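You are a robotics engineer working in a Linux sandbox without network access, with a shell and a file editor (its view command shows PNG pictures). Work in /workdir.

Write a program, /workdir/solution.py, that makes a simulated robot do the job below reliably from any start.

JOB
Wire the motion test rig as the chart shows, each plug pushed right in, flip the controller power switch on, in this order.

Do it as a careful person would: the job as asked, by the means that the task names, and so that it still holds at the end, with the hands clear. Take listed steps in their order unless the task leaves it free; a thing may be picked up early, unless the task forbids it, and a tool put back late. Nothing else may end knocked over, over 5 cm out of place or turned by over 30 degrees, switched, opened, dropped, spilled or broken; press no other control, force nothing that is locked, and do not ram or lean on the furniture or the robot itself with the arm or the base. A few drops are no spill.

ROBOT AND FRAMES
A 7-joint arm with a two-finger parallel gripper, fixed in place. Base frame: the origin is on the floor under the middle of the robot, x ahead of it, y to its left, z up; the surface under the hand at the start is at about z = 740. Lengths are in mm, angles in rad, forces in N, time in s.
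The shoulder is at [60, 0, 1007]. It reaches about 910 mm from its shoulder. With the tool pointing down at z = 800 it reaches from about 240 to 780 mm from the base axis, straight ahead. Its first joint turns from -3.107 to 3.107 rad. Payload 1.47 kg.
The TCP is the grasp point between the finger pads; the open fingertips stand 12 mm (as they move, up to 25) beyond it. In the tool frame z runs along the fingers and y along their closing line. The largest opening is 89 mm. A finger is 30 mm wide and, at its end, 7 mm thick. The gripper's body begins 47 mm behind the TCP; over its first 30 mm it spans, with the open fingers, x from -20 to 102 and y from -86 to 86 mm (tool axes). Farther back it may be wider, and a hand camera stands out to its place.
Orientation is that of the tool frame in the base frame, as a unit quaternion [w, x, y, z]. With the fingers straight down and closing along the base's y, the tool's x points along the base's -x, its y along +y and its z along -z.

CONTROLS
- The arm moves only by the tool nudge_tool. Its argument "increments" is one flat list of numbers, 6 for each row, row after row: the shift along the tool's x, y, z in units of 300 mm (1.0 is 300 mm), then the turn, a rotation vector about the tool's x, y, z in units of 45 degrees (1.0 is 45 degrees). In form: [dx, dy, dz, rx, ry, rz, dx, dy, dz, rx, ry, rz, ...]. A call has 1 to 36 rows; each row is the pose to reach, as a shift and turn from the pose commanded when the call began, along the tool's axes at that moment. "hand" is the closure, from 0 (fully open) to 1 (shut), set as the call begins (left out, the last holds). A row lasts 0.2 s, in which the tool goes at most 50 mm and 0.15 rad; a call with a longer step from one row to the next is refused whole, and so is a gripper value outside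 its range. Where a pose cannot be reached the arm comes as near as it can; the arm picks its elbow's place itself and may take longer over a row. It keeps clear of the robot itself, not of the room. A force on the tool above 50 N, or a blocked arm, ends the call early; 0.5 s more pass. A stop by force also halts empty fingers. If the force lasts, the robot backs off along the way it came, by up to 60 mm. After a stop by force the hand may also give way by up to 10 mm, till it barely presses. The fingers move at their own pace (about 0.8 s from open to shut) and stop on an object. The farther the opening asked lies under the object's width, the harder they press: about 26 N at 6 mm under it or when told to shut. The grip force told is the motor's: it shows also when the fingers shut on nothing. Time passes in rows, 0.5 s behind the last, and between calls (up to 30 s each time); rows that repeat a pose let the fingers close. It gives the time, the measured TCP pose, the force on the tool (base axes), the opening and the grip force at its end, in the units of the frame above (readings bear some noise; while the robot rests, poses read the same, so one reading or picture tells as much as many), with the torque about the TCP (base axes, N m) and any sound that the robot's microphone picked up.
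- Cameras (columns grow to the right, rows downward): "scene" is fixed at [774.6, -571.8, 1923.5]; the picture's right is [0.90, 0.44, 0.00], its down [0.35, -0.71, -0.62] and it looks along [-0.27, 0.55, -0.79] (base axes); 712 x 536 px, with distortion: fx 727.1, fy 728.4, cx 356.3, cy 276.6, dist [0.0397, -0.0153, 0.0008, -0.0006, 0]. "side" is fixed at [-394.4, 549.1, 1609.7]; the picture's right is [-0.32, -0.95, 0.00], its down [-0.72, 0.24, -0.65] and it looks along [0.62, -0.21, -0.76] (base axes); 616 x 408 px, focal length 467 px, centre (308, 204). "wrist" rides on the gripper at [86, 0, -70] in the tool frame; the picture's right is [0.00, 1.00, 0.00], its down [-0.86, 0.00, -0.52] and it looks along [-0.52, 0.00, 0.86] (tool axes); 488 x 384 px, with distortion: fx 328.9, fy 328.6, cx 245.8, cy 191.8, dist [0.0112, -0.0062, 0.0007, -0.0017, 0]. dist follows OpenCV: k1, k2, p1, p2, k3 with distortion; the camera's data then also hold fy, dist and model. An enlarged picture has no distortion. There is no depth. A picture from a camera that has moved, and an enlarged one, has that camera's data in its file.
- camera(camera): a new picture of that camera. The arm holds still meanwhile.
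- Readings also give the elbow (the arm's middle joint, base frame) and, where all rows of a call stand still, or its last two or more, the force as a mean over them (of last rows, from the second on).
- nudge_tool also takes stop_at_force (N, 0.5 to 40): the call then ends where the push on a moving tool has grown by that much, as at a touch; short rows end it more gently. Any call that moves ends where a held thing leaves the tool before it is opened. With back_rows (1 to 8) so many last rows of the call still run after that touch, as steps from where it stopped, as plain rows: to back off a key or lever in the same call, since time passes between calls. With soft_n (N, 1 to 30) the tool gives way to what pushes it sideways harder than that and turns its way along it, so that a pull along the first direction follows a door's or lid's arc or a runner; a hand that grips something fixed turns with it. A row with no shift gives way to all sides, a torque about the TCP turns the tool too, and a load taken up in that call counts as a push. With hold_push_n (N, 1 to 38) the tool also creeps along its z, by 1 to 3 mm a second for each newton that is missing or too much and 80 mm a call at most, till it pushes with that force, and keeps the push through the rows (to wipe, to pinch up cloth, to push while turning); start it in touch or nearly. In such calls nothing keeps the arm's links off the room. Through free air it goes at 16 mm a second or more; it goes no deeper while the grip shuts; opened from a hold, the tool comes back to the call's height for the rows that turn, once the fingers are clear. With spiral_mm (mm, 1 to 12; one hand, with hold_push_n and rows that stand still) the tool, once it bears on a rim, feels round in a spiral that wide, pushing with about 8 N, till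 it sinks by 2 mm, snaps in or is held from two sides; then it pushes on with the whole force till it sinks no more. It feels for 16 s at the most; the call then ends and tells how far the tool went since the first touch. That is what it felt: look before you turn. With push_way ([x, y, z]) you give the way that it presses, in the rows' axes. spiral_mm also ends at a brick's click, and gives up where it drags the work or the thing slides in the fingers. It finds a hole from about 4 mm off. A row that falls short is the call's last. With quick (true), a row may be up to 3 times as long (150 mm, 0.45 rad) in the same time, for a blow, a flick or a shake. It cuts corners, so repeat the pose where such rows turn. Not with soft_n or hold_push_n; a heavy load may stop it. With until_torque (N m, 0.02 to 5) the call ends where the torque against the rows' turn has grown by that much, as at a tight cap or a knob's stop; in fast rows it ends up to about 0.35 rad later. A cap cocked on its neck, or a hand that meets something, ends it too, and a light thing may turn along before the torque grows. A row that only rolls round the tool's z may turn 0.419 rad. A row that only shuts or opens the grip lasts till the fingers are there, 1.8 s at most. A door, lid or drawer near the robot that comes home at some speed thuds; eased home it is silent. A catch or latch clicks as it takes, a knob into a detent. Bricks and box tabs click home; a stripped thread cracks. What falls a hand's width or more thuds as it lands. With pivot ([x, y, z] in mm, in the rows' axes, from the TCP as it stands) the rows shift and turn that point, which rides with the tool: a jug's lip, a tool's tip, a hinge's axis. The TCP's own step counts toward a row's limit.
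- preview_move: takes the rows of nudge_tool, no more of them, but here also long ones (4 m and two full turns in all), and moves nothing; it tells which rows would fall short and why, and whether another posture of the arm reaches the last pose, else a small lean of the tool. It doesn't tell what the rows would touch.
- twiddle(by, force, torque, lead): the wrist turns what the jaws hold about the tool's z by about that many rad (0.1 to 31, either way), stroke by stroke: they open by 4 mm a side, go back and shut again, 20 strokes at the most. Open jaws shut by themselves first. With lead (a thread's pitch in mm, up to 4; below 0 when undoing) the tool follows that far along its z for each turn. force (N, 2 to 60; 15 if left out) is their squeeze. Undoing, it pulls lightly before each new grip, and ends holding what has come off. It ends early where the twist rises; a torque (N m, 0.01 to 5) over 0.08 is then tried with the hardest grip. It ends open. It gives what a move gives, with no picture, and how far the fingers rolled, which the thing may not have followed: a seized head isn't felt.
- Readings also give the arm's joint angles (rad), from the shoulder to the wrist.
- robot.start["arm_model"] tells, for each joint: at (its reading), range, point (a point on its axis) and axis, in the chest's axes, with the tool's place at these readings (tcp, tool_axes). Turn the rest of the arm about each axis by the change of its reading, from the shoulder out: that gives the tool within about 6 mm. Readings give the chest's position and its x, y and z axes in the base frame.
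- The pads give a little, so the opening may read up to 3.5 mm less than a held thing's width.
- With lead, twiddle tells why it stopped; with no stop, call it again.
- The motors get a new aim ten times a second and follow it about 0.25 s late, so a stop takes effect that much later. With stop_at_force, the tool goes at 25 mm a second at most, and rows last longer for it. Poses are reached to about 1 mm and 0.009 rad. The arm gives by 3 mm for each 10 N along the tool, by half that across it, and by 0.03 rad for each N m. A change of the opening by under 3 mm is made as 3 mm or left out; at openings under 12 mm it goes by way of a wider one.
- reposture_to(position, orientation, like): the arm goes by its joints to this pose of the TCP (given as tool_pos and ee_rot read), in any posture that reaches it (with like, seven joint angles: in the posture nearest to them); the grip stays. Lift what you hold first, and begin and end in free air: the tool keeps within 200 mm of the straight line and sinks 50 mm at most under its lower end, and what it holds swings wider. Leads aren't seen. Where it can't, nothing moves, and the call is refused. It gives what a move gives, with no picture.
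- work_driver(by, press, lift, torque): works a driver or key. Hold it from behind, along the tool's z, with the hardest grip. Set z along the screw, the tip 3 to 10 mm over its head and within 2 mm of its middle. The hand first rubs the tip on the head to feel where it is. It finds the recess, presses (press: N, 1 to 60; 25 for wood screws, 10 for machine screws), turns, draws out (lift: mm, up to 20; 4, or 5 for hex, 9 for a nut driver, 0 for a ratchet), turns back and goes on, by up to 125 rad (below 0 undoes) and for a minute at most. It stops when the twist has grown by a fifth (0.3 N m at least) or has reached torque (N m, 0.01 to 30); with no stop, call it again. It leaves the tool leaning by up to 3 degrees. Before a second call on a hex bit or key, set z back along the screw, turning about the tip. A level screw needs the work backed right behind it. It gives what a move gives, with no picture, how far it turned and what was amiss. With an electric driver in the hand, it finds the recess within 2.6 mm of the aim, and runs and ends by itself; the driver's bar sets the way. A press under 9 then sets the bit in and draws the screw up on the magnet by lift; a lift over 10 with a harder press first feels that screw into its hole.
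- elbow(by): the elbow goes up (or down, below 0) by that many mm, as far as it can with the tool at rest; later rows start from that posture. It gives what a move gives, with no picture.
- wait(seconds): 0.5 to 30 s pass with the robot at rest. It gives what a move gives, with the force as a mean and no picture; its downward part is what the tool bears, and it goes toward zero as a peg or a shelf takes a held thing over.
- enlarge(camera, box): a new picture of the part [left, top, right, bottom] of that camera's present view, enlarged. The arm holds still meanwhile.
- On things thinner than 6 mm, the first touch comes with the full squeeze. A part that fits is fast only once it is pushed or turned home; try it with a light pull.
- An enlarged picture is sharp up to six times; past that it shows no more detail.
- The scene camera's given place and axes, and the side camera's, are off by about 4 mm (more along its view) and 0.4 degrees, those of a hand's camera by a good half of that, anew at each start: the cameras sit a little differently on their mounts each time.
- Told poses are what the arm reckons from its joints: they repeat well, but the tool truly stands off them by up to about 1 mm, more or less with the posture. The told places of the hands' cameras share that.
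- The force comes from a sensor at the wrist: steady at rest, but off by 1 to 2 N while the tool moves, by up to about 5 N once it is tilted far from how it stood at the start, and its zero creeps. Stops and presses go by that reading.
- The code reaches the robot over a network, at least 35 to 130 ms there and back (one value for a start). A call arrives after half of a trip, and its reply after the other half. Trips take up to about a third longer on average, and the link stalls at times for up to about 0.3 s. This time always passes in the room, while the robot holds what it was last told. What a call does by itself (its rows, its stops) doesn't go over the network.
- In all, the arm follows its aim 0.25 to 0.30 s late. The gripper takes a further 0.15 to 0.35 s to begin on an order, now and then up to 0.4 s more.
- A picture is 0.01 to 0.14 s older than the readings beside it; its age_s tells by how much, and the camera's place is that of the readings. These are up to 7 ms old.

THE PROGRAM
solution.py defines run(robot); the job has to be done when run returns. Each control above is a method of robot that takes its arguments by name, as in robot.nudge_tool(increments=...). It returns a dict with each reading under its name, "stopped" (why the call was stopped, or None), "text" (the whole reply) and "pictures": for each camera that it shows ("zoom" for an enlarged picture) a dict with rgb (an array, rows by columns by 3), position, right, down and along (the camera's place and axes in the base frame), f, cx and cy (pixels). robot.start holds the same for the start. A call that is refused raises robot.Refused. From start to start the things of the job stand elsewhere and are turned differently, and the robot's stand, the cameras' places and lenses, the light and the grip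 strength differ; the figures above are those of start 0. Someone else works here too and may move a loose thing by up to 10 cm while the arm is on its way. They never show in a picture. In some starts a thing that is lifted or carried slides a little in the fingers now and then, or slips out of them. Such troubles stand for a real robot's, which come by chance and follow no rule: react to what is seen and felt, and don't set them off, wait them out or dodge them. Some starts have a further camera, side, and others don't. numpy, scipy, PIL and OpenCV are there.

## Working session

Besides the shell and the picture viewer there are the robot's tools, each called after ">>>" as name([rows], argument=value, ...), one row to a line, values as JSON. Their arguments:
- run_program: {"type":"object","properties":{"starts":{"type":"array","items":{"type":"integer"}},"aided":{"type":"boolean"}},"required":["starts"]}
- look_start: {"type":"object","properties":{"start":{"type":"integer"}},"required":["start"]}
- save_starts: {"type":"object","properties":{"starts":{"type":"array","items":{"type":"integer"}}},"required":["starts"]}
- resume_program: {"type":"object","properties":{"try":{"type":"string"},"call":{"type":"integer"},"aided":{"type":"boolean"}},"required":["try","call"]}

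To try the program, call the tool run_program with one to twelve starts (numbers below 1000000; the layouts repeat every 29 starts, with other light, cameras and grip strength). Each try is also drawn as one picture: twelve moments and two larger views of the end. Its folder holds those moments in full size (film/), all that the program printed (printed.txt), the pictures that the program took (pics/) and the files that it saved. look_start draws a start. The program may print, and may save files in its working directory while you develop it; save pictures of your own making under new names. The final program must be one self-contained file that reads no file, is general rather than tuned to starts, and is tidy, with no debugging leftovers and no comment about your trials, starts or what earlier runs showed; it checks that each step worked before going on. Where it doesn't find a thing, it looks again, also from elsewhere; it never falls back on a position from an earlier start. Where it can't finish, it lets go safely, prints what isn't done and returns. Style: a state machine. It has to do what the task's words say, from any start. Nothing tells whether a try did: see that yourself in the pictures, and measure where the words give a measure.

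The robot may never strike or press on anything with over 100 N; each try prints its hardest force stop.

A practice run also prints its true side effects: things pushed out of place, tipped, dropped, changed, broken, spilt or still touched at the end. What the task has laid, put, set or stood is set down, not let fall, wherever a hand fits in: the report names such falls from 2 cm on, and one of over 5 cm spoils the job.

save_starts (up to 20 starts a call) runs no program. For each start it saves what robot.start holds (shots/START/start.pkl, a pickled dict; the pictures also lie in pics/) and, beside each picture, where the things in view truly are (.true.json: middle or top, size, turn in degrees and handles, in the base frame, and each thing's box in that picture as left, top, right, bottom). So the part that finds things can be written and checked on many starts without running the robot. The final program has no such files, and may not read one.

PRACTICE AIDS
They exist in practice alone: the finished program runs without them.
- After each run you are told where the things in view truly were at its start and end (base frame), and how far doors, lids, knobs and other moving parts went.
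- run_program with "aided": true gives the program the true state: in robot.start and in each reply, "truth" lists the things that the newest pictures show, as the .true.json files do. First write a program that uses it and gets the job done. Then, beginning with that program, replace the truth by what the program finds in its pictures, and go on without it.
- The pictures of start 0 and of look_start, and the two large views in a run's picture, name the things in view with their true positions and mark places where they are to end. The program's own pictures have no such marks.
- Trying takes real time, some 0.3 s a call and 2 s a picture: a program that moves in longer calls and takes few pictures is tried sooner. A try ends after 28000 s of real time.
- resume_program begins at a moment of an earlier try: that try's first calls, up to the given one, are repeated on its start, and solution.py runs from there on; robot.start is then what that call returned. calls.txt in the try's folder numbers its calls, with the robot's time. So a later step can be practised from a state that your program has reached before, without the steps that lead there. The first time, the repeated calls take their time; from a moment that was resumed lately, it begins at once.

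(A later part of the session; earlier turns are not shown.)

```bash
cd /workdir; cat src/50_plugs.py src/60_table.py
```

```text
# ------------------------------------------------------------------- plugs

@dataclass
class Plug:
    """A plug lying on the table."""
    colour: str
    face: np.ndarray
    heading: float
    score: float

    @property
    def middle(self):
        return self.face - level(self.heading) * PLUG_LENGTH / 2

    def local(self, points):
        return (points - self.face) @ turn(UP, self.heading)


@functools.lru_cache(maxsize=None)
def plug_corners(colour):
    """The corners of what shows in the plug's colour: a square tip hides the
    lower front, and white shows only where the light falls."""
    half = np.array([PLUG_LENGTH, PLUG_WIDTH[colour], PLUG_HEIGHT]) / 2
    return np.array([(half - PLUG_CHAMFER * (1 - keep)) * (x, y, z) - [half[0], 0, 0]
                     for x, y, z in itertools.product((-1, 1), repeat=3) for keep in np.eye(3)
                     if z > 0 or not (colour == "white" or (colour in SQUARE_TIPPED and x > 0 and keep[0]))])


def plug_outline(view, colour, face, axes, count=40):
    """Points of the body that make its outline in this picture, their pixels,
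    and the outward normals there."""
    corners = face + plug_corners(colour) @ axes.T
    px = view.project(corners)
    ring = ConvexHull(px).vertices
    ring = np.r_[ring, ring[0]]
    sides = np.diff(px[ring], axis=0)
    lengths = np.linalg.norm(sides, axis=1)
    run = np.r_[0, np.cumsum(lengths)]
    at = (np.arange(count) + 0.5) / count * run[-1]
    points = np.column_stack([np.interp(at, run, corners[ring, k]) for k in range(3)])
    normals = (sides[:, ::-1] * [1, -1] / lengths[:, None])[np.searchsorted(run, at) - 1]
    return points, view.project(points), normals


def values_at(image, px):
    px = np.asarray(px, np.float32)
    flat = px.reshape(-1, px.shape[-2], 2)
    return cv2.remap(image, flat[..., 0], flat[..., 1], cv2.INTER_LINEAR).reshape(px.shape[:-1] + image.shape[2:])


def plug_likeness(view, mask, colour, face, axes, shifts):
    """How well the colour mask shows a plug with its sleeve and no cord at its
    tip, for each shift in pixels."""
    points, px, normals = plug_outline(view, colour, face, axes)
    scale = view.focal[0] / ((face - view.origin) @ view.axes[2])
    local = (points - face) @ axes
    clear = (local[:, 0] > 4 - PLUG_LENGTH) | (np.abs(local[:, 1]) > 6)

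    def mean(pixels):
        return values_at(mask, pixels + shifts[:, None]).mean(1)

    def on_axis(*xs):
        return view.project(face + np.array([(x, y, 0) for x in xs for y in (-1.8, 0, 1.8)]) @ axes.T)

    body = np.minimum(mean(px - 2.2 * scale * normals), mean(on_axis(-6, -12, -18)))
    around = mean((px + 2.6 * scale * normals)[clear])
    rear = -PLUG_LENGTH - SLEEVE_LENGTH
    return body - around + 0.4 * (mean(on_axis(rear + 3, rear, rear - 2)) - mean(on_axis(6, 9, 12, 17)))


def fit_outline(view, mask, colour, face, heading, free):
    """Move the plug so that its outline meets the mask's edge.  free weighs
    the ways it may go: ahead, sideways and turning."""
    for reach in (3.0, 1.5, 1.2):
        axes = turn(UP, heading)
        points, px, normals = plug_outline(view, colour, face, axes, 64)
        scale = view.focal[0] / ((face - view.origin) @ view.axes[2])
        offset, slope = strongest_rise(mask, px, -normals, max(reach * scale, 1.5))
        weight = np.clip(slope / max(np.percentile(slope, 70), 1e-3), 0, 1) ** 2
        middle = face - axes[:, 0] * PLUG_LENGTH / 2
        ways = [axes[:, 0], axes[:, 1], np.cross(UP, points - middle) / 10]
        design = np.column_stack([((view.project(points + way) - px) * normals).sum(1) * f
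                                  for way, f in zip(ways, free)] + [np.full(len(px), scale)]) / scale
        fit = least_squares(lambda x: np.r_[weight * (design @ x + offset / scale), 0.1 * x],
                            np.zeros(4), loss="cauchy", f_scale=0.4).x
        heading += fit[2] / 10
        face = middle + axes[:, :2] @ fit[:2] + level(heading) * PLUG_LENGTH / 2
    return face, heading


def plugs_in(view, maps, colour, hidden):
    """Plugs of this colour lying on the table, outside the hidden pixels."""
    mask = np.where(hidden, 0, maps[colour]).astype(np.float32)
    ground = view.on_level(view.size / 2, LYING_Z)
    scale = view.focal[0] / np.linalg.norm(ground - view.origin)
    thick = cv2.GaussianBlur(mask, (0, 0), 4.5 * scale)
    peaks = np.argwhere((thick > 0.45) & (thick == cv2.dilate(thick, np.ones((int(8 * scale) * 2 + 1,) * 2))))
    ring = np.array([r * level(a) for r in (26, 34) for a in np.arange(0, 6.28, 0.3)])
    found = []
    for row, column in sorted(peaks, key=lambda p: -thick[p[0], p[1]])[:12]:
        middle = view.on_level([column, row], LYING_Z)
        around = (middle + ring)[view.shows(middle + ring)]
        if len(around) < 20 or values_at(maps["table"], view.project(around)).mean() < 0.25:
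            continue
        step = view.focal[0] / ((middle - view.origin) @ view.axes[2])
        shifts = np.array(list(itertools.product(np.arange(-6, 6.1, 1.5) * step, repeat=2)))
        headings = np.arange(0, 2 * np.pi, np.pi / 16)
        scores = np.array([plug_likeness(view, mask, colour, middle + level(h) * PLUG_LENGTH / 2, turn(UP, h), shifts)
                           for h in headings])
        h, s = np.unravel_index(scores.argmax(), scores.shape)
        if scores[h, s] < 0.55:
            continue
        face = view.on_level([column, row] + shifts[s], LYING_Z) + level(headings[h]) * PLUG_LENGTH / 2
        face, heading = fit_outline(view, mask, colour, face, headings[h], (1, 1, 1))
        score = plug_likeness(view, mask, colour, face, turn(UP, heading), np.zeros((1, 2)))[0]
        if score > 0.6 and view.shows(face - np.outer([-3, 34], level(heading)), 2).all():
            found.append(Plug(colour, face, wrap(heading), score))
    return found


def distinct(plugs):
    kept = []
    for plug in sorted(plugs, key=lambda p: -p.score):
        if all(np.linalg.norm(plug.middle - other.middle) > 13 for other in kept):
            kept.append(plug)
    return kept


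def plug_edges(colour):
    """Points on those of the plug's edges that show from ahead and above,
    and the edges' directions."""
    c, top, lines = PLUG_CHAMFER, PLUG_HEIGHT / 2, []
    length, half_width, half_height = TIPS[colour]
    for s in (-1, 1):
        y, side, tip = s * (PLUG_WIDTH[colour] / 2 - c), s * PLUG_WIDTH[colour] / 2, s * half_width
        lines += [([-PLUG_LENGTH, 0, top - c], [-PLUG_LENGTH, y, top - c], 7), ([-c, 0, top], [-c, y, top], 6),
                  ([0, 0, top - c], [0, y, top - c], 6), ([c - PLUG_LENGTH, y, top], [-c, y, top], 12),
                  ([-c, y, top], [-c, side, top - c], 2), ([0, y, top - c], [-c, side, top - c], 2),
                  ([-c, side, top - c], [-c, side, c - top], 4)]
        if colour in SQUARE_TIPPED:
            end = length - 3
            lines += [([2, tip, half_height], [end, tip, half_height], 6),
                      ([end, 0, half_height], [end, tip, half_height], 6)]
        else:
            lines += [([0, y, c - top], [-c, side, c - top], 2), ([0, tip + s, c - top], [0, y, c - top], 3),
                      ([length / 2, tip, 0], [length - 2, tip, 0], 5)]
    points = np.vstack([np.linspace(a, b, 2 * n + 1)[1::2] for a, b, n in lines])
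    return points, np.vstack([np.tile(unit(np.subtract(b, a)), (n, 1)) for a, b, n in lines])


def held_axes(pitch):
    """A level plug's axes in the frame of a tool that is pitched so."""
    return np.diag([1.0, -1.0, -1.0]) @ turn([0, 1, 0], pitch)


def fit_held(view, colour, face, pitch):
    """Where the held plug sits in the tool frame, searched around the given
    place: its face, its pitch and how plainly its edges show (0 to 1)."""
    position, axes = view.tool
    points, along = plug_edges(colour)
    pivot = np.array([-PLUG_LENGTH / 2, 0, 0])
    middle = face + held_axes(pitch) @ pivot
    ray = unit((middle - CAMERA_AT) * [1, 0, 1])
    ways = np.array([np.cross(ray, [0, 1, 0]), ray, [0, 1, 0]])
    shade = np.log(view.rgb.astype(np.float32) + 12)

    def slopes(blur):
        smooth = cv2.GaussianBlur(shade, (0, 0), blur)
        return np.dstack([np.gradient(smooth, axis=1), np.gradient(smooth, axis=0)]) * blur

    def contrast(field_, shifts, tilt):
        rot = axes @ held_axes(tilt)
        world = position + axes @ middle + (points - pivot) @ rot.T
        _, normals = pixel_normals(view, world, along @ rot.T, along @ rot.T)
        g = values_at(field_, view.project(world + (shifts @ ways @ axes.T)[:, None]))
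        across = np.linalg.norm(g[..., :3] * normals[:, :1] + g[..., 3:] * normals[:, 1:], axis=-1)
        return (across / (across + 0.05)).mean(1)

    def surprise(shifts, tilt):
        """The plug seldom moves along the line of sight without moving across it too."""
        moved = 1.5 + np.abs(shifts[:, 0]) + 8 * abs(tilt - pitch)
        return 0.012 * (shifts[:, 1] / moved) ** 2 + 0.003 * moved

    coarse, fine = slopes(2.5), slopes(1.3)
    shifts = np.array(list(itertools.product(np.arange(-9, 9, 0.33), (-6, -3, 0, 3, 6), np.arange(-2.4, 2.5, 0.4))))
    tilts = pitch + np.arange(-0.48, 0.49, 0.04)
    grid = np.array([contrast(coarse, shifts, tilt) - surprise(shifts, tilt) for tilt in tilts])
    fits = []
    for k in np.argsort(-grid.max(1))[:5]:
        start = np.r_[shifts[grid[k].argmax()], tilts[k]]
        simplex = np.vstack([start, start + np.diag([0.2, 1.0, 0.2, 0.02])])
        fits.append(minimize(lambda x: (surprise(x[None, :3], x[3]) - contrast(fine, x[None, :3], x[3]))[0], start,
                             method="Nelder-Mead", options={"initial_simplex": simplex, "xatol": 0.005, "fatol": 1e-4}))
    best = min(fits, key=lambda fit: fit.fun)
    return middle + best.x[:3] @ ways - held_axes(best.x[3]) @ pivot, best.x[3], -best.fun


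# ------------------------------------------------------------------- table

# The rig's solid parts: u from, u to, v from, v to, height over the table.
BLOCKS = np.array([
    (-260, 372, 0, 85, 67),                                  # housings
    (-116, -60, 3, 62, 82), (-180, -146, 10, 50, 82),        # fan, end stop
    (-245, -221, 14, 46, 122), (-10, 10, 12, 48, 90),        # probe, switch
    (231, 277, 7, 55, 108), (319, 365, 7, 55, 108),          # motors
    (245, 263, 20, 42, 126), (333, 351, 20, 42, 126),        # their shafts
    (-220, 380, 110, 400, 270),                              # chart
], float)
CORD_RADIUS = 2.5
CORD_Z = TABLE_Z + CORD_RADIUS
PAD_HALF, PAD_THICKNESS, FINGER_REACH = 15.0, 7.0, 25.3


def corners_of(blocks):
    return (np.column_stack([blocks[:, 0], blocks[:, 2], np.full(len(blocks), TABLE_Z - 50)]),
            np.column_stack([blocks[:, 1], blocks[:, 3], TABLE_Z + blocks[:, 4]]))


def gap_to(blocks, points):
    """How far the nearest of the points stays from the blocks."""
    low, high = corners_of(blocks)
    return np.maximum(low - points[:, None], points[:, None] - high).max(-1).min()


@functools.lru_cache(maxsize=None)
def hand_points(opening):
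    """Points on the outside of the hand, in the tool frame."""
    points = []
    for z in np.r_[np.arange(FINGER_REACH, -72, -4), 17]:
        outer = np.interp(-z, [-17.1, -17, 22, 37, 47], [PAD_THICKNESS, 14.5, 17, 37, 51])
        spread = np.interp(-z, [22, 47], [opening / 2, 7 + opening / 4])
        depth = PAD_HALF if z > -18 else 20
        points += [(x, s * (spread + y), z) for x in np.linspace(-depth, depth, 5)
                   for y in (0, outer / 2, outer) for s in (-1, 1)]
    points += [(s * x, y, z) for x, z in ((25, -48), (32, -62), (38, -76), (55, -86), (55, -120))
               for y in np.linspace(-51, 51, 11) for s in (-1, 1)]
    points += [(x, y, -62) for x in np.linspace(38, 109, 9) for y in (-20, -7, 7, 20)]
    return np.array(points)


def hidden_in(view, rig, blocks):
    """The pixels in which the fingers or the blocks hide the table."""
    rays, origin = view.pixel_rays()[::2, ::2] @ rig.axes.T, rig.local(view.origin)
    hidden = np.zeros(rays.shape[:2], bool)
    for low, high in zip(*corners_of(blocks)):
        low[2] = TABLE_Z + (high[2] - TABLE_Z - 18) * (high[1] <= 0)    # plugs in sockets overhang
        ends = (np.array([low - 1, high + 1]) - origin)[:, None, None] / (rays + 1e-9)
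        hidden |= np.maximum(ends.min(0).max(-1), 0) < ends.max(0).min(-1)
    hidden = cv2.resize(hidden.astype(np.uint8), tuple(map(int, view.size)), interpolation=cv2.INTER_NEAREST)
    position, axes = view.tool
    reach = np.interp(view.opening, [26, 49, 89], [FINGER_REACH, 23, 12.3])
    for s in (-1, 1):
        finger = np.array([(x, s * (view.opening / 2 + y), z) for x in (-PAD_HALF, PAD_HALF)
                           for y, z in ((0, reach), (8, reach), (15, reach - 8), (0, -30), (40, -30))])
        cv2.fillConvexPoly(hidden, cv2.convexHull(view.project(position + finger @ axes.T).astype(np.int32)), 1)
    return hidden > 0


class Table:
    """The loose plugs and the cords, as some pictures show them."""

    def __init__(self, views, rig, filled, mirages=()):
        self.rig, self.filled = rig, list(filled)
        us = [rig.local(rig.sockets[name])[0] for name in filled]
        self.blocks = np.vstack([BLOCKS] + [(u - 8, u + 8, -PLUG_LENGTH - SLEEVE_LENGTH, 0, 46) for u in us])
        plugs, cords = [], {colour: [] for colour in CHART}
        for view in views:
            maps, hidden = colour_maps(view), hidden_in(view, rig, self.blocks)
            near_table = cv2.blur(maps["table"], (2 * int(view.focal[0] / 40) + 1,) * 2) > 0.12
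            for colour in CHART:
                plugs += plugs_in(view, maps, colour, hidden)
                points = view.on_level(np.argwhere((maps[colour] > 0.55) & near_table & ~hidden)[:, ::-1], CORD_Z)
                cords[colour].append(np.round(points / 2) * 2)
        self.plugs = distinct(plug for plug in plugs if plug.score > 0.95
                              or all(np.linalg.norm(plug.middle - place) > 15 for place in mirages))
        self.plugs = [plug for colour in CHART for plug in self.plugs_of(colour)[:len(self.open_sockets(colour))]]
        self.cords = {colour: np.unique(np.vstack(points), axis=0) for colour, points in cords.items()}

    def open_sockets(self, colour):
        """This lead's empty sockets, from right to left."""
        return [name for name, _ in sorted(CHART[colour], key=lambda end: end[1]) if name not in self.filled]

    def plugs_of(self, colour):
        return [plug for plug in self.plugs if plug.colour == colour]

    def clearance(self, position, axes, opening, ignore=None):
        """How far the hand stays from the rig and from the plugs."""
        points = position + hand_points(opening) @ axes.T
        gaps = [gap_to(self.blocks, self.rig.local(points)) - 2]
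        for plug in self.plugs:
            if plug is not ignore and np.linalg.norm(plug.middle - position) < 100:
                block = np.array([[-PLUG_LENGTH - SLEEVE_LENGTH, TIPS[plug.colour][0], -7.5, 7.5, PLUG_HEIGHT]])
                gaps.append(gap_to(block, plug.local(points) + LYING_Z * UP))
        return min(gaps)

    def cords_at(self, frame, along, across, skip=None):
        """The area of cord on both sides of a frame's axis, within these ranges."""
        count = 0
        for colour, points in self.cords.items():
            if colour != skip:
                x, y, _ = frame.local(points).T
                count += ((x > along[0]) & (x < along[1]) & (abs(y) > across[0]) & (abs(y) < across[1])).sum()
        return 4 * count

    def trace(self, plug):
        """Places along the plug's cord, each heading toward the plug."""
        points, found, blind = self.cords[plug.colour][:, :2], [], 0
        heading = plug.heading
        here = at_height(plug.face - level(heading) * (PLUG_LENGTH + SLEEVE_LENGTH), LYING_Z)
        while len(found) < 62 and blind < 5:
            offsets = here[:2] - points
            angles = wrap(np.arctan2(offsets[:, 1], offsets[:, 0]) - heading)
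            near = (abs(np.linalg.norm(offsets, axis=1) - 7) < 3) & (abs(angles) < 1.0)
            blind = 0 if near.sum() >= 3 else blind + 1
            if not blind:
                heading += np.median(angles[near])
            here = here - level(heading) * 6
            found.append(Plug(plug.colour, here, heading, float(not blind)))
        return [Plug(b.colour, b.face, np.arctan2(*(a.face - c.face)[1::-1]), 1.0)
                for a, b, c in zip(found, found[2:], found[4:]) if a.score and b.score and c.score]


def gap_at_socket(view, rig, socket):
    """How far the plug stands out of this socket, or None if it is not there."""
    colour, mouth, axes = SOCKET_COLOUR[socket], rig.sockets[socket], turn(UP, rig.heading)
    mask = np.where(hidden_in(view, rig, BLOCKS[:1]), 0, colour_maps(view)[colour]).astype(np.float32)
    x, y = np.meshgrid(np.arange(-48, -6, 0.25), np.arange(-12, 12.1, 0.25))
    top = view.sample(mask, mouth + np.stack([x, y, np.full_like(x, PLUG_HEIGHT / 2 - PLUG_CHAMFER)], -1) @ axes.T)
    body = top[abs(abs(y[:, 0]) - 4.9) < 0.4].mean(0)    # beside the sleeve
    steps = np.cumsum(body[::-1] - 0.5)[::-1]
    if steps.max() < 4:
        return None
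    return -x[0, steps.argmax()] - PLUG_LENGTH
```

```bash
cd /workdir; cat src/70_plan.py
```

```text
# ---------------------------------------------------------------- planning

CARRY_Z = SOCKET_Z + 13.0
CARRY_V = -85.0
CORD_SPAN = 320.0    # how far a cord reaches without strain
PITCHES = (0.0, 0.12, 0.22, 0.34)


@dataclass
class Grasp:
    """How the hand comes down on a plug or a cord."""
    target: Plug
    pitch: float
    roll: float
    opening: float
    setback: float    # of the pads behind the plug's face
    lift: float       # of the fingertips over the table
    cost: float = 0.0

    @property
    def axes(self):
        return tool_axes(self.target.heading, self.pitch, self.roll)

    @property
    def upward(self):
        return turn(level(self.target.heading), self.roll) @ UP

    @property
    def position(self):
        axes, outer = self.axes, self.opening / 2 + PAD_THICKNESS
        position = self.target.face - level(self.target.heading) * self.setback - axes @ [PAD_HALF, 0, FINGER_REACH]
        lowest = position[2] + min(axes[2] @ [-PAD_HALF, y, FINGER_REACH] for y in (-outer, outer))
        return position + self.upward * (TABLE_Z + self.lift - lowest) / self.upward[2]


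@dataclass
class Hold:
    """How a plug sits in the hand: its face in the tool frame, and the tool's
    pitch that makes it level."""
    face: np.ndarray
    pitch: float

    def pose(self, face, heading, roll=0.0):
        axes = tool_axes(heading, self.pitch, roll)
        return face - axes @ self.face, axes


def hold_of(grasp, position):
    return Hold((grasp.target.face - position) @ grasp.axes * [1, 0, 1], grasp.pitch)


def can_insert(kin, rig, socket, hold, margin=0.0):
    position, axes = hold.pose(rig.sockets[socket] + margin * level(rig.heading), rig.heading)
    return (gap_to(BLOCKS, rig.local(position + hand_points(14) @ axes.T)) > 0.3
            and kin.posture(position + 5 * level(rig.heading), axes) is not None)


def cords_in_way(table, grasp):
    """The area of cord that the fingers would land on or pinch."""
    plug, half = grasp.target, PLUG_WIDTH[grasp.target.colour] / 2
    along = (-grasp.setback - 2 * PAD_HALF - 1, -grasp.setback + 1)
    on_top = table.cords_at(plug, (max(along[0], -PLUG_LENGTH - 3), along[1]), (-1, half - 2), plug.colour)
    if grasp.lift > 2 * CORD_RADIUS:
        return on_top
    outer = grasp.opening / 2 + PAD_THICKNESS + 1
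    return (on_top + table.cords_at(plug, along, (half + 1, half + 9), plug.colour)
            + table.cords_at(plug, along, (half + 9, outer)))


def fits(kin, table, grasp, ignore=None):
    return (table.clearance(grasp.position, grasp.axes, grasp.opening, ignore) > 1
            and kin.posture(grasp.position, grasp.axes) is not None)


def plan_grasp(kin, table, plug, socket):
    """The best way to take this plug, or None.  One that cannot go on to the
    socket costs more, as the plug has to be laid down and taken again."""
    away = -np.sign(np.sin(plug.heading - table.rig.heading))
    ways = [(0.0, 26, 5, 1.8, 0.0), (0.0, 21, 5, 1.8, 0.3), (0.0, 21, 11, 1.8, 0.7), (0.0, 24, 5, 6.0, 1.5)]
    ways += [(away * roll, 23, 5, 1.2, 0.3 + 3 * roll) for roll in (0.1, 0.2, 0.28, 0.36, 0.44, 0.5)]
    grasps = []
    for pitch in PITCHES:
        upright = Grasp(plug, pitch, 0.0, 26, 5, 1.8)
        direct = can_insert(kin, table.rig, socket, hold_of(upright, upright.position), margin=2.5)
        grasps += [Grasp(plug, pitch, roll, opening, setback, lift, cost + 2 * pitch + 2.5 * (not direct))
                   for roll, opening, setback, lift, cost in ways
                   if pitch <= 0.12 or (lift < 2 * CORD_RADIUS and abs(roll) <= 0.2)]
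    return next((grasp for grasp in sorted(grasps, key=lambda g: g.cost)
                 if cords_in_way(table, grasp) <= 20 and fits(kin, table, grasp, plug)), None)


def awkwardness(kin, table, spot, plug):
    """How bad a place on the table is for this plug."""
    u, v, _ = table.rig.local(spot.middle)
    others = [np.linalg.norm(other.middle - spot.middle) for other in table.plugs if other is not plug]
    return (min(table.cords_at(spot, (-45, 15), (-1, 28), plug.colour), 150)
            + 0.5 * min(table.cords_at(spot, (-60, 30), (-1, 42), plug.colour), 100)
            + 3 * max(0, v + 105) + 5 * max(0, -225 - v) + 4 * max(0, 60 - min(others, default=60))
            + 3 * max(0, np.linalg.norm((spot.middle - kin.shoulder)[:2]) - 640))


def overstretch(table, socket, point, length):
    """By how much a point is too far from the lead's plugged-in end for this length of cord."""
    if other_end(socket) not in table.filled:
        return 0.0
    anchor = table.rig.sockets[other_end(socket)] - 45 * level(table.rig.heading)
    return max(0.0, np.linalg.norm((point - anchor)[:2]) - length)


def plan_tug(kin, table, plug, socket):
    """Where to pinch the plug's cord and where to draw it to, or None."""
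    best, best_cost = None, np.inf
    for spot in table.trace(plug)[:36:2]:
        grasp, span = Grasp(spot, 0.0, 0.0, 18, -PAD_HALF, 0.8), np.linalg.norm(spot.face - plug.middle)
        if (table.cords_at(spot, (-18, 18), (-1, 19), plug.colour) > 8
                or table.cords_at(spot, (-16, 16), (9, 17)) > 32 or not fits(kin, table, grasp)):
            continue
        for heading, length in itertools.product(np.arange(0, 6.28, np.pi / 8), (50, 85, 120, 160)):
            goal = spot.face + length * level(heading)
            trail = plug.middle - goal
            if np.linalg.norm(trail) < span + 30 or not -250 < table.rig.local(goal)[1] < -90:
                continue
            after = Plug(plug.colour, goal + (span + 20) * unit(trail), np.arctan2(trail[1], trail[0]), 1.0)
            cost = (awkwardness(kin, table, after, plug) + 0.3 * (length + span)
                    + 0.2 * np.linalg.norm(after.face - table.rig.sockets[socket])
                    + 10 * overstretch(table, socket, goal, CORD_SPAN - span))
            if cost < best_cost and kin.posture(goal + 35 * UP, grasp.axes) is not None:
                best, best_cost = (grasp, goal), cost
    return best


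def free_spot(kin, table, plug, hold, socket):
    """Where on the table the held plug can be laid down and taken again easily."""
    rig, best, best_cost = table.rig, plug, np.inf
    u = rig.local(plug.face)[0]
    for du, v in itertools.product(range(-120, 121, 20), range(-220, -90, 15)):
        spot = Plug(plug.colour, rig.world([u + du, v, LYING_Z]), plug.heading, 1.0)
        cost = (awkwardness(kin, table, spot, plug) + 0.5 * np.linalg.norm(spot.face - plug.face)
                + 0.2 * np.linalg.norm(spot.face - rig.sockets[socket])
                + 10 * overstretch(table, socket, spot.face, CORD_SPAN - 30))
        if cost < best_cost:
            pose = hold.pose(spot.face, spot.heading)
            if table.clearance(*pose, 26, plug) > 1 and kin.posture(*pose) is not None:
                best, best_cost = spot, cost
    return best


def other_end(socket):
    return next(name for name, _ in CHART[SOCKET_COLOUR[socket]] if name != socket)


def pairings(table):
    """Loose plugs with the sockets they should go to: a lead's left end to its
    left socket, so that the cord does not cross itself.  A plug that was not
    seen is looked for where its cord ends."""
    rig, pairs = table.rig, []
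    for colour in CHART:
        sockets, plugs = table.open_sockets(colour), table.plugs_of(colour)
        known = plugs or [Plug(colour, rig.sockets[name], rig.heading, 1.0)
                          for name, _ in CHART[colour] if name not in sockets]
        if known and len(plugs) < len(sockets):
            plugs += [Plug(colour, end.face - 30 * level(end.heading), end.heading + np.pi, 0.0)
                      for end in table.trace(known[0])[-1:]]
        pairs += zip(sorted(plugs, key=lambda plug: rig.local(plug.middle)[0]), sockets)
    return pairs


def distance_to_path(point, path):
    a, run = path[:-1], np.diff(path, axis=0)
    k = np.clip(((point - a) * run).sum(1) / ((run ** 2).sum(1) + 1e-9), 0, 1)
    return np.linalg.norm(a + k[:, None] * run - point, axis=1).min()


def crosses(first, second):
    def side(a, b, c):
        return (b[0] - a[0]) * (c[1] - a[1]) > (b[1] - a[1]) * (c[0] - a[0])

    return any(side(a, b, c) != side(a, b, d) and side(c, d, a) != side(c, d, b)
               for a, b in zip(first, first[1:]) for c, d in zip(second, second[1:]))


class Forecast:
    """A rough idea of how the cords will come to lie, for finding the order
    in which the leads hamper each other least."""

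    OUT = np.array([0.0, -75.0])    # a cord's run from its socket down to the table

    def __init__(self, table, pairs):
        rig, self.filled = table.rig, table.filled
        self.lying = {name: rig.local(plug.middle)[:2] for plug, name in pairs}
        self.mouth = {name: np.array([rig.local(point)[0], 0.0]) for name, point in rig.sockets.items()}
        self.hampers, self.least = functools.cache(self.hampers), functools.cache(self.least)

    def place(self, socket, anchored):
        """Where this socket's plug lies; plugging in its other end may draw it along."""
        place, anchor = self.lying[socket], self.mouth[other_end(socket)] + self.OUT
        if not anchored or other_end(socket) in self.filled:
            return place
        return anchor + unit(place - anchor) * min(np.linalg.norm(place - anchor), CORD_SPAN)

    def laid_cord(self, socket, anchored):
        mouth, far, out = self.mouth[socket], other_end(socket), self.OUT
        path = [mouth - 3 * out, mouth + out]
        if anchored:
            path += [k * mouth + (1 - k) * self.mouth[far] + 1.9 * out for k in (0.75, 0.25)] + [self.mouth[far] + out]
        elif far in self.lying:
            bend = path[1] + [60 * np.sign(self.lying[far][0] - path[1][0]), -45]
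            path += [bend, bend + unit(self.lying[far] - bend) * 170]

    def hampers(self, socket, anchored, other, other_anchored):
        """How much filling a socket hampers another's plug: by standing in the hand's
        way, by covering it, or by covering its cord where it must come back across."""
        path, place, rest = self.laid_cord(socket, anchored), self.place(other, other_anchored), other_end(other)
        in_way = np.interp(place[1], [-110, -60], [3, 5]) * np.exp(-(distance_to_path(place, path[:2]) / 52) ** 4)
        if rest == socket:
            return in_way
        cord = [place, self.mouth[rest] + 1.3 * self.OUT, self.mouth[rest]] if other_anchored else [
            place, self.lying.get(rest, place)]
        return (in_way + 2 * np.exp(-(distance_to_path(place, path[1:]) / 40) ** 2)
                + 4 * (crosses(path, cord) and crosses(path, [place, self.mouth[other] + 0.6 * self.OUT])))

    def cost(self, socket, left=None):
        """The hindrance to come if this socket is filled next."""
        left = frozenset(self.lying) if left is None else left

        def anchored(name):
            far = other_end(name)
            return far in self.filled or (far in self.lying and far not in left)

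        return self.least(left - {socket}) + sum(self.hampers(socket, anchored(socket), other, anchored(other))
                                                 for other in left - {socket})

    def least(self, left):
        return min((self.cost(socket, left) for socket in left), default=0.0)
```

```bash
cd /workdir; cat src/80_job.py
```

```text
# ----------------------------------------------------------- state machine

SURVEY_Z = TABLE_Z + 360.0
MAX_PICKS = 45


class Job:
    """Each state is a method that returns the next state, or None at the end."""

    def __init__(self, robot):
        self.robot, self.arm = robot, Arm(robot)
        self.kin = self.arm.kin
        self.rig = self.table = None
        self.filled = []            # sockets with their plug pushed home
        self.tries = Counter()      # of each step
        self.failures = Counter()   # at each socket
        self.mirages = []           # places where a closer look showed no plug
        self.socket = self.plug = self.grasp = self.hold = None
        self.switched = False

    def again(self, step, limit):
        self.tries[step] += 1
        return self.tries[step] <= limit

    @property
    def ahead(self):
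        return level(self.rig.heading)

    def reach_upright(self, position, axes):
        """Travel high up to this pose, arriving with the elbow upright."""
        arm, joints = self.arm, self.kin.posture(position, axes)
        if joints is not None and abs(arm.joints[2]) > 0.8:
            if arm.position[2] < SURVEY_Z - 40:
                arm.travel(at_height(arm.position, TRAVEL_Z), arm.axes)
                arm.travel(position, axes)
            arm.reposture(position, axes, joints)
        return arm.travel(position, axes)

    def overview(self, places):
        """Pictures of the table in front of the rig, from these places (u, v)."""
        views, axes = [], tool_axes(self.rig.heading, 0.35)
        for u, v in places:
            go = self.reach_upright if abs(u) < 150 else self.arm.travel
            go(self.rig.world([u, v, SURVEY_Z]), axes)
            views.append(self.arm.look())
        return views

    # ------------------------------------------------------------- the rig

    def find_rig(self):
        views = [View(picture) for picture in self.robot.start["pictures"].values()]
        self.rig = locate_rig(views)
        for azimuth in self.kin.azimuth(self.arm.position) + np.array([0, 0.6, 1.2, -0.6, -1.2]):
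            if self.rig is None:
                self.arm.travel(at_height(self.kin.shoulder + 400 * level(azimuth), SURVEY_Z), tool_axes(azimuth, 0.7))
                views.append(self.arm.look())
                self.rig = locate_rig(views)
        return self.give_up if self.rig is None else self.measure_sockets

    def measure_sockets(self):
        arm, rough = self.arm, self.rig
        arm.set_opening(FULL_OPENING)
        views = self.overview([(50, -165), (-200, -165)])
        for u in np.array([-170, -20, 130, 280]) + 35 * self.tries["sockets"]:
            position = rough.world([u, -120, TRAVEL_Z])
            facing = rough.heading + min(0, wrap(self.kin.azimuth(position) - 0.15 - rough.heading))
            arm.travel(position, tool_axes(facing + np.pi, -0.15))
            views.append(arm.look())
        if not arm.mount.any():
            arm.mount = fit_mount(views)
            views = [arm.remount(view) for view in views]
        rig = measure_rig(views[2:], rough)
        if rig is not None:
            rig.sockets = {**rough.sockets, **rig.sockets}
            self.rig = rig
        if len(self.rig.sockets) == len(SOCKET_COLOUR):
            return self.survey
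        return self.measure_sockets if self.again("sockets", 3) else self.give_up

    # ---------------------------------------------------------- the choice

    def survey(self):
        if len(self.filled) == len(SOCKET_COLOUR):
            return self.inspect
        if not self.again("pick", MAX_PICKS):
            return self.give_up
        self.arm.travel(at_height(self.arm.position, max(self.arm.position[2], TRAVEL_Z)), self.arm.axes)
        self.arm.set_opening(FULL_OPENING)
        places = [(-290, -140), (50, -165), (390, -135)]
        if self.rig.local(self.arm.position)[0] > 50:
            places.reverse()
        self.table = Table(self.overview(places), self.rig, self.filled, self.mirages)
        return self.choose

    def choose(self):
        pairs, options = pairings(self.table), []
        forecast = Forecast(self.table, pairs)
        for plug, socket in pairs:
            grasp = plan_grasp(self.kin, self.table, plug, socket) if plug.score else None
            cost = 2.5 if grasp is None else 0.15 * grasp.cost
            options.append((cost + forecast.cost(socket) + 1.5 * self.failures[socket], socket, plug))
        if not options:
            return self.survey if self.again("survey", 3) else self.give_up
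        _, self.socket, self.plug = min(options, key=lambda option: option[0])
        return self.aim

    def failed(self):
        self.failures[self.socket] += 1
        return self.survey

    def hover(self, plug):
        """Put the camera over a plug."""
        for pitch in (0.0, 0.2, 0.4):
            position = at_height(plug.middle - level(plug.heading) * (10 + 150 * pitch), TRAVEL_Z)
            axes = tool_axes(plug.heading, pitch)
            if self.kin.posture(position, axes) is not None:
                return self.arm.travel(position, axes)
        azimuth = self.kin.azimuth(plug.middle)
        return self.arm.travel(at_height(plug.middle - 150 * level(azimuth), TRAVEL_Z), tool_axes(azimuth, 0.7))

    def aim(self):
        """Look at the chosen plug from close by, and settle how to take it."""
        for _ in range(3):
            guess = self.plug
            if not self.hover(guess):
                return self.tug
            view = self.arm.look_closely(guess.middle, 1.7) if guess.score else self.arm.look()
            near = Table([view], self.rig, self.filled)
            plug = min(near.plugs_of(guess.colour), key=lambda p: np.linalg.norm(p.middle - guess.middle), default=None)
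            moved = np.inf if plug is None else np.linalg.norm(plug.middle - guess.middle)
            if moved > 120 or plug.score < 0.8:
                self.mirages.append(guess.middle)
                return self.failed() if guess.score > 0.95 else self.tug
            self.plug = plug
            if guess.score and moved < 25 and abs(wrap(plug.heading - guess.heading)) < 0.6:
                self.grasp = plan_grasp(self.kin, near, plug, self.socket)
                return self.tug if self.grasp is None else self.grip
        return self.failed()

    # ------------------------------------------------------------ handling

    def descend(self, grasp):
        """Bring the open fingers down round a plug or cord; True if they got there."""
        arm, position = self.arm, grasp.position
        arm.set_opening(grasp.opening)
        if not (arm.travel(position + grasp.upward * (TRAVEL_Z - position[2]), grasp.axes)
                and arm.move(position + 24 * grasp.upward, step=12, stop_at_force=8) and arm.settle()):
            return False
        if not arm.move(position, step=4, stop_at_force=3.5):
            arm.move(arm.position + 0.6 * grasp.upward)
        return (arm.position - position) @ grasp.upward < max(1.5, 6.5 - grasp.lift)

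    def withdraw(self, upward=UP):
        self.arm.move(self.arm.position + 25 * upward, step=8)
        self.arm.move(self.arm.position + upward * (TRAVEL_Z - self.arm.position[2]), step=25)

    def holding(self):
        return abs(self.arm.opening - PLUG_WIDTH[self.plug.colour]) < 2.5

    def grip(self):
        arm, grasp = self.arm, self.grasp
        if self.descend(grasp):
            arm.set_opening(0)
            if self.holding():
                self.hold = hold_of(grasp, arm.measured()[0])
                return self.lift
            missed = arm.opening < 8
            arm.set_opening(grasp.opening)
            if missed:
                self.withdraw(grasp.upward)
                return self.failed()
        self.withdraw(grasp.upward)
        return self.tug

    def held_face(self):
        return self.arm.position + self.arm.axes @ self.hold.face

    def lift(self):
        """Raise the plug and bring it clear of the rig, with the hand upright."""
        face, heading = self.held_face() + 14 * self.grasp.upward, self.plug.heading
        u, v, _ = self.rig.local(face)
        clear = self.rig.world([u, min(v, CARRY_V), TABLE_Z + 28])
        path = [self.hold.pose(face, heading, self.grasp.roll), self.hold.pose(clear, heading)]
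        if not self.arm.follow(path, step=10, stop_at_force=7) or not self.holding():
            return self.let_go
        return self.carry if can_insert(self.kin, self.rig, self.socket, self.hold) else self.lay_aside

    def carry(self):
        arm, rig = self.arm, self.rig
        u = rig.local(rig.sockets[self.socket])[0]
        raised = arm.position + UP * (CARRY_Z - self.held_face()[2])
        if not (arm.move(raised, step=10, stop_at_force=7)
                and arm.follow(arm.arc(*self.hold.pose(rig.world([u, CARRY_V, CARRY_Z]), rig.heading))
                               + [self.hold.pose(rig.world([u, -55, CARRY_Z]), rig.heading)],
                               step=15, swing=0.1, stop_at_force=7)):
            return self.let_go
        self.tries["push"] = 0
        return self.check_hold

    def see_hold(self):
        """Update how the plug sits in the hand; False if it does not show there."""
        view = self.arm.look_closely(self.held_face() - 4 * self.arm.axes[:, 0], 3.0)
        face, pitch, plainness = fit_held(view, self.plug.colour, self.hold.face, self.hold.pitch)
        if plainness < 0.5:
            return False
        self.hold = Hold(face, pitch if abs(pitch - self.hold.pitch) > 0.03 else self.hold.pitch)
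        return True

    def check_hold(self):
        if not self.holding():
            return self.let_go
        self.plug = Plug(self.plug.colour, at_height(self.held_face(), LYING_Z), self.rig.heading, 1.0)
        if self.see_hold() and can_insert(self.kin, self.rig, self.socket, self.hold):
            return self.insert
        self.failures[self.socket] += 1
        return self.lay_aside

    def push_home(self, force):
        """Press along the socket's axis; True if the plug is heard snapping in."""
        arm = self.arm
        arm.send([(arm.position, arm.axes)] * 3, hold_push_n=force, spiral_mm=5,
                 push_way=(self.ahead @ arm.axes).tolist())
        arm.resync()
        return "snap" in arm.reply["text"].partition("heard")[2].split("\n")[0]

    def insert(self):
        arm, tip = self.arm, TIPS[self.plug.colour][0]
        home, axes = self.hold.pose(self.rig.sockets[self.socket], self.rig.heading)
        before = home - (tip + 6) * self.ahead
        if (arm.follow([(before - 6 * self.ahead + 10 * UP, axes), (before, axes)], step=8, stop_at_force=7)
                and arm.settle() and self.holding()):
            arm.move(home - (tip + 1) * self.ahead, step=3, stop_at_force=5)
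            snapped = self.push_home(32)
            gap = (home - arm.measured()[0]) @ self.ahead
            if not snapped and gap < tip - 4:
                snapped = self.push_home(38)
                gap = (home - arm.measured()[0]) @ self.ahead
            if snapped or gap < 1.5:
                return self.release
        arm.move(arm.position - (tip + 8) * self.ahead, step=5, stop_at_force=30)
        u = self.rig.local(self.held_face())[0]
        if not arm.move(*self.hold.pose(self.rig.world([u, -55, CARRY_Z]), self.rig.heading), step=8, stop_at_force=8):
            return self.let_go
        if self.again("push", 2):
            return self.check_hold
        self.failures[self.socket] += 1
        return self.lay_aside

    def release(self):
        self.arm.set_opening(24)
        self.withdraw()
        self.filled.append(self.socket)
        print(f"{self.plug.colour} plug is in {self.socket}")
        return self.survey

    # ------------------------------------------------------------ recovery

    def put_down(self):
        """Lower the hand till the plug or the fingers meet the table, and open."""
        arm = self.arm
        if arm.opening > 8:
            drop = (arm.position + hand_points(26) @ arm.axes.T)[:, 2].min() - TABLE_Z - 1
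            arm.move(arm.position - UP * drop, step=4, stop_at_force=3.5)
        arm.set_opening(26)
        self.withdraw()

    def let_go(self):
        """The plug slipped out or its cord is caught."""
        self.put_down()
        return self.failed()

    def lay_aside(self):
        """Lay the held plug where it can be taken better."""
        arm = self.arm
        spot = free_spot(self.kin, self.table, self.plug, self.hold, self.socket)
        over = at_height(spot.face, self.held_face()[2])
        arm.follow(arm.arc(*self.hold.pose(over, spot.heading)), step=15, swing=0.1, stop_at_force=7)
        self.put_down()
        return self.survey

    def tug(self):
        """Draw a plug that cannot be taken out into the open by its cord."""
        arm, plan = self.arm, plan_tug(self.kin, self.table, self.plug, self.socket)
        if plan is None:
            return self.failed()
        grasp, goal = plan
        if not (self.hover(grasp.target) and self.centre_on_cord(grasp) and self.descend(grasp)):
            self.withdraw()
            return self.failed()
        arm.set_opening(0)
        floor, pull = arm.position[2], goal - grasp.target.face
        if arm.opening > 1.5:
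            path = [arm.position + 3 * UP + 10 * unit(pull), arm.position + 15 * UP + 40 * unit(pull),
                    arm.position + 15 * UP + pull]
            arm.follow([(point, arm.axes) for point in path], step=10, stop_at_force=6)
            arm.move(at_height(arm.position, floor + 4), step=4, stop_at_force=3.5)
        arm.set_opening(grasp.opening)
        self.withdraw()
        self.failures[self.socket] += 0.3
        return self.survey

    def centre_on_cord(self, grasp):
        """Shift a grasp sideways onto its cord as a close look shows it; False if it is gone."""
        spot = grasp.target
        near = Table([self.arm.look_closely(spot.face, 2.5)], self.rig, self.filled)
        x, y, _ = spot.local(near.cords[spot.colour]).T
        across = y[(abs(x) < PAD_HALF) & (abs(y) < 14)]
        if len(across) < 15:
            return False
        spot.face = spot.face + level(spot.heading + np.pi / 2) * (across.min() + across.max()) / 2
        return True

    # ------------------------------------------------------------- the end

    def inspect(self):
        """See from above that every plug still sits right in."""
        arm, rig = self.arm, self.rig
        arm.set_opening(26)
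        for socket in sorted(self.filled, key=lambda name: rig.local(rig.sockets[name])[0]):
            mouth, colour = rig.sockets[socket], SOCKET_COLOUR[socket]
            u = rig.local(mouth)[0]
            if abs(rig.local(arm.position) - [u, -82, TRAVEL_Z]).max() > 50:
                arm.travel(rig.world([u + 40, -82, TRAVEL_Z]), tool_axes(rig.heading, 0.35))
            gap = gap_at_socket(arm.look_closely(mouth - 18 * self.ahead, 4.0), rig, socket)
            if gap is None:
                self.filled.remove(socket)
            elif gap > 2.0:
                self.socket, self.plug = socket, Plug(colour, mouth - gap * self.ahead, rig.heading, 1.0)
                return self.reseat if self.again("reseat", 6) else self.give_up
        return self.flip_switch if len(self.filled) == len(SOCKET_COLOUR) else self.survey

    def reseat(self):
        """Take a plug that stands out of its socket and push it home."""
        arm = self.arm
        grasp = Grasp(self.plug, 0.22, 0.0, 24, 6, SOCKET_Z - TABLE_Z - 8)
        if self.descend(grasp):
            arm.set_opening(0)
            if self.holding():
                self.hold = hold_of(grasp, arm.measured()[0])
                self.push_home(38)
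            arm.set_opening(24)
        self.withdraw()
        return self.inspect

    def flip_switch(self):
        """Push the lever over with a finger's inner face, then feel that it stays there."""
        arm, rig = self.arm, self.rig

        def place(v, height=101):
            return rig.world([0, v, TABLE_Z + height])

        arm.travel(at_height(arm.position, TRAVEL_Z), arm.axes)
        arm.set_opening(44)
        if (arm.travel(place(25, TRAVEL_Z - TABLE_Z), tool_axes(rig.heading - np.pi / 2))
                and arm.move(place(25), step=10, stop_at_force=5)):
            arm.move(place(53), step=2, stop_at_force=38)
            arm.move(place(38), step=5)
            touched = not arm.move(place(60), step=1.5, stop_at_force=3)
            self.switched = touched and rig.local(arm.position)[1] > 49
            arm.move(place(40), step=5)
        self.withdraw()
        return self.flip_switch if not self.switched and self.again("switch", 2) else self.finish

    def give_up(self):
        return self.finish

    def finish(self):
        if self.rig is not None:
            self.arm.travel(self.rig.world([50, -165, SURVEY_Z - 100]), tool_axes(self.rig.heading, 0.35))
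        for socket, colour in SOCKET_COLOUR.items():
            if socket not in self.filled:
                print(f"not done: {colour} plug into {socket}")
        print("the controller is switched on" if self.switched else "not done: power switch")
        return None


def run(robot):
    job = Job(robot)
    state = job.find_rig
    while state is not None:
        state = state()
```

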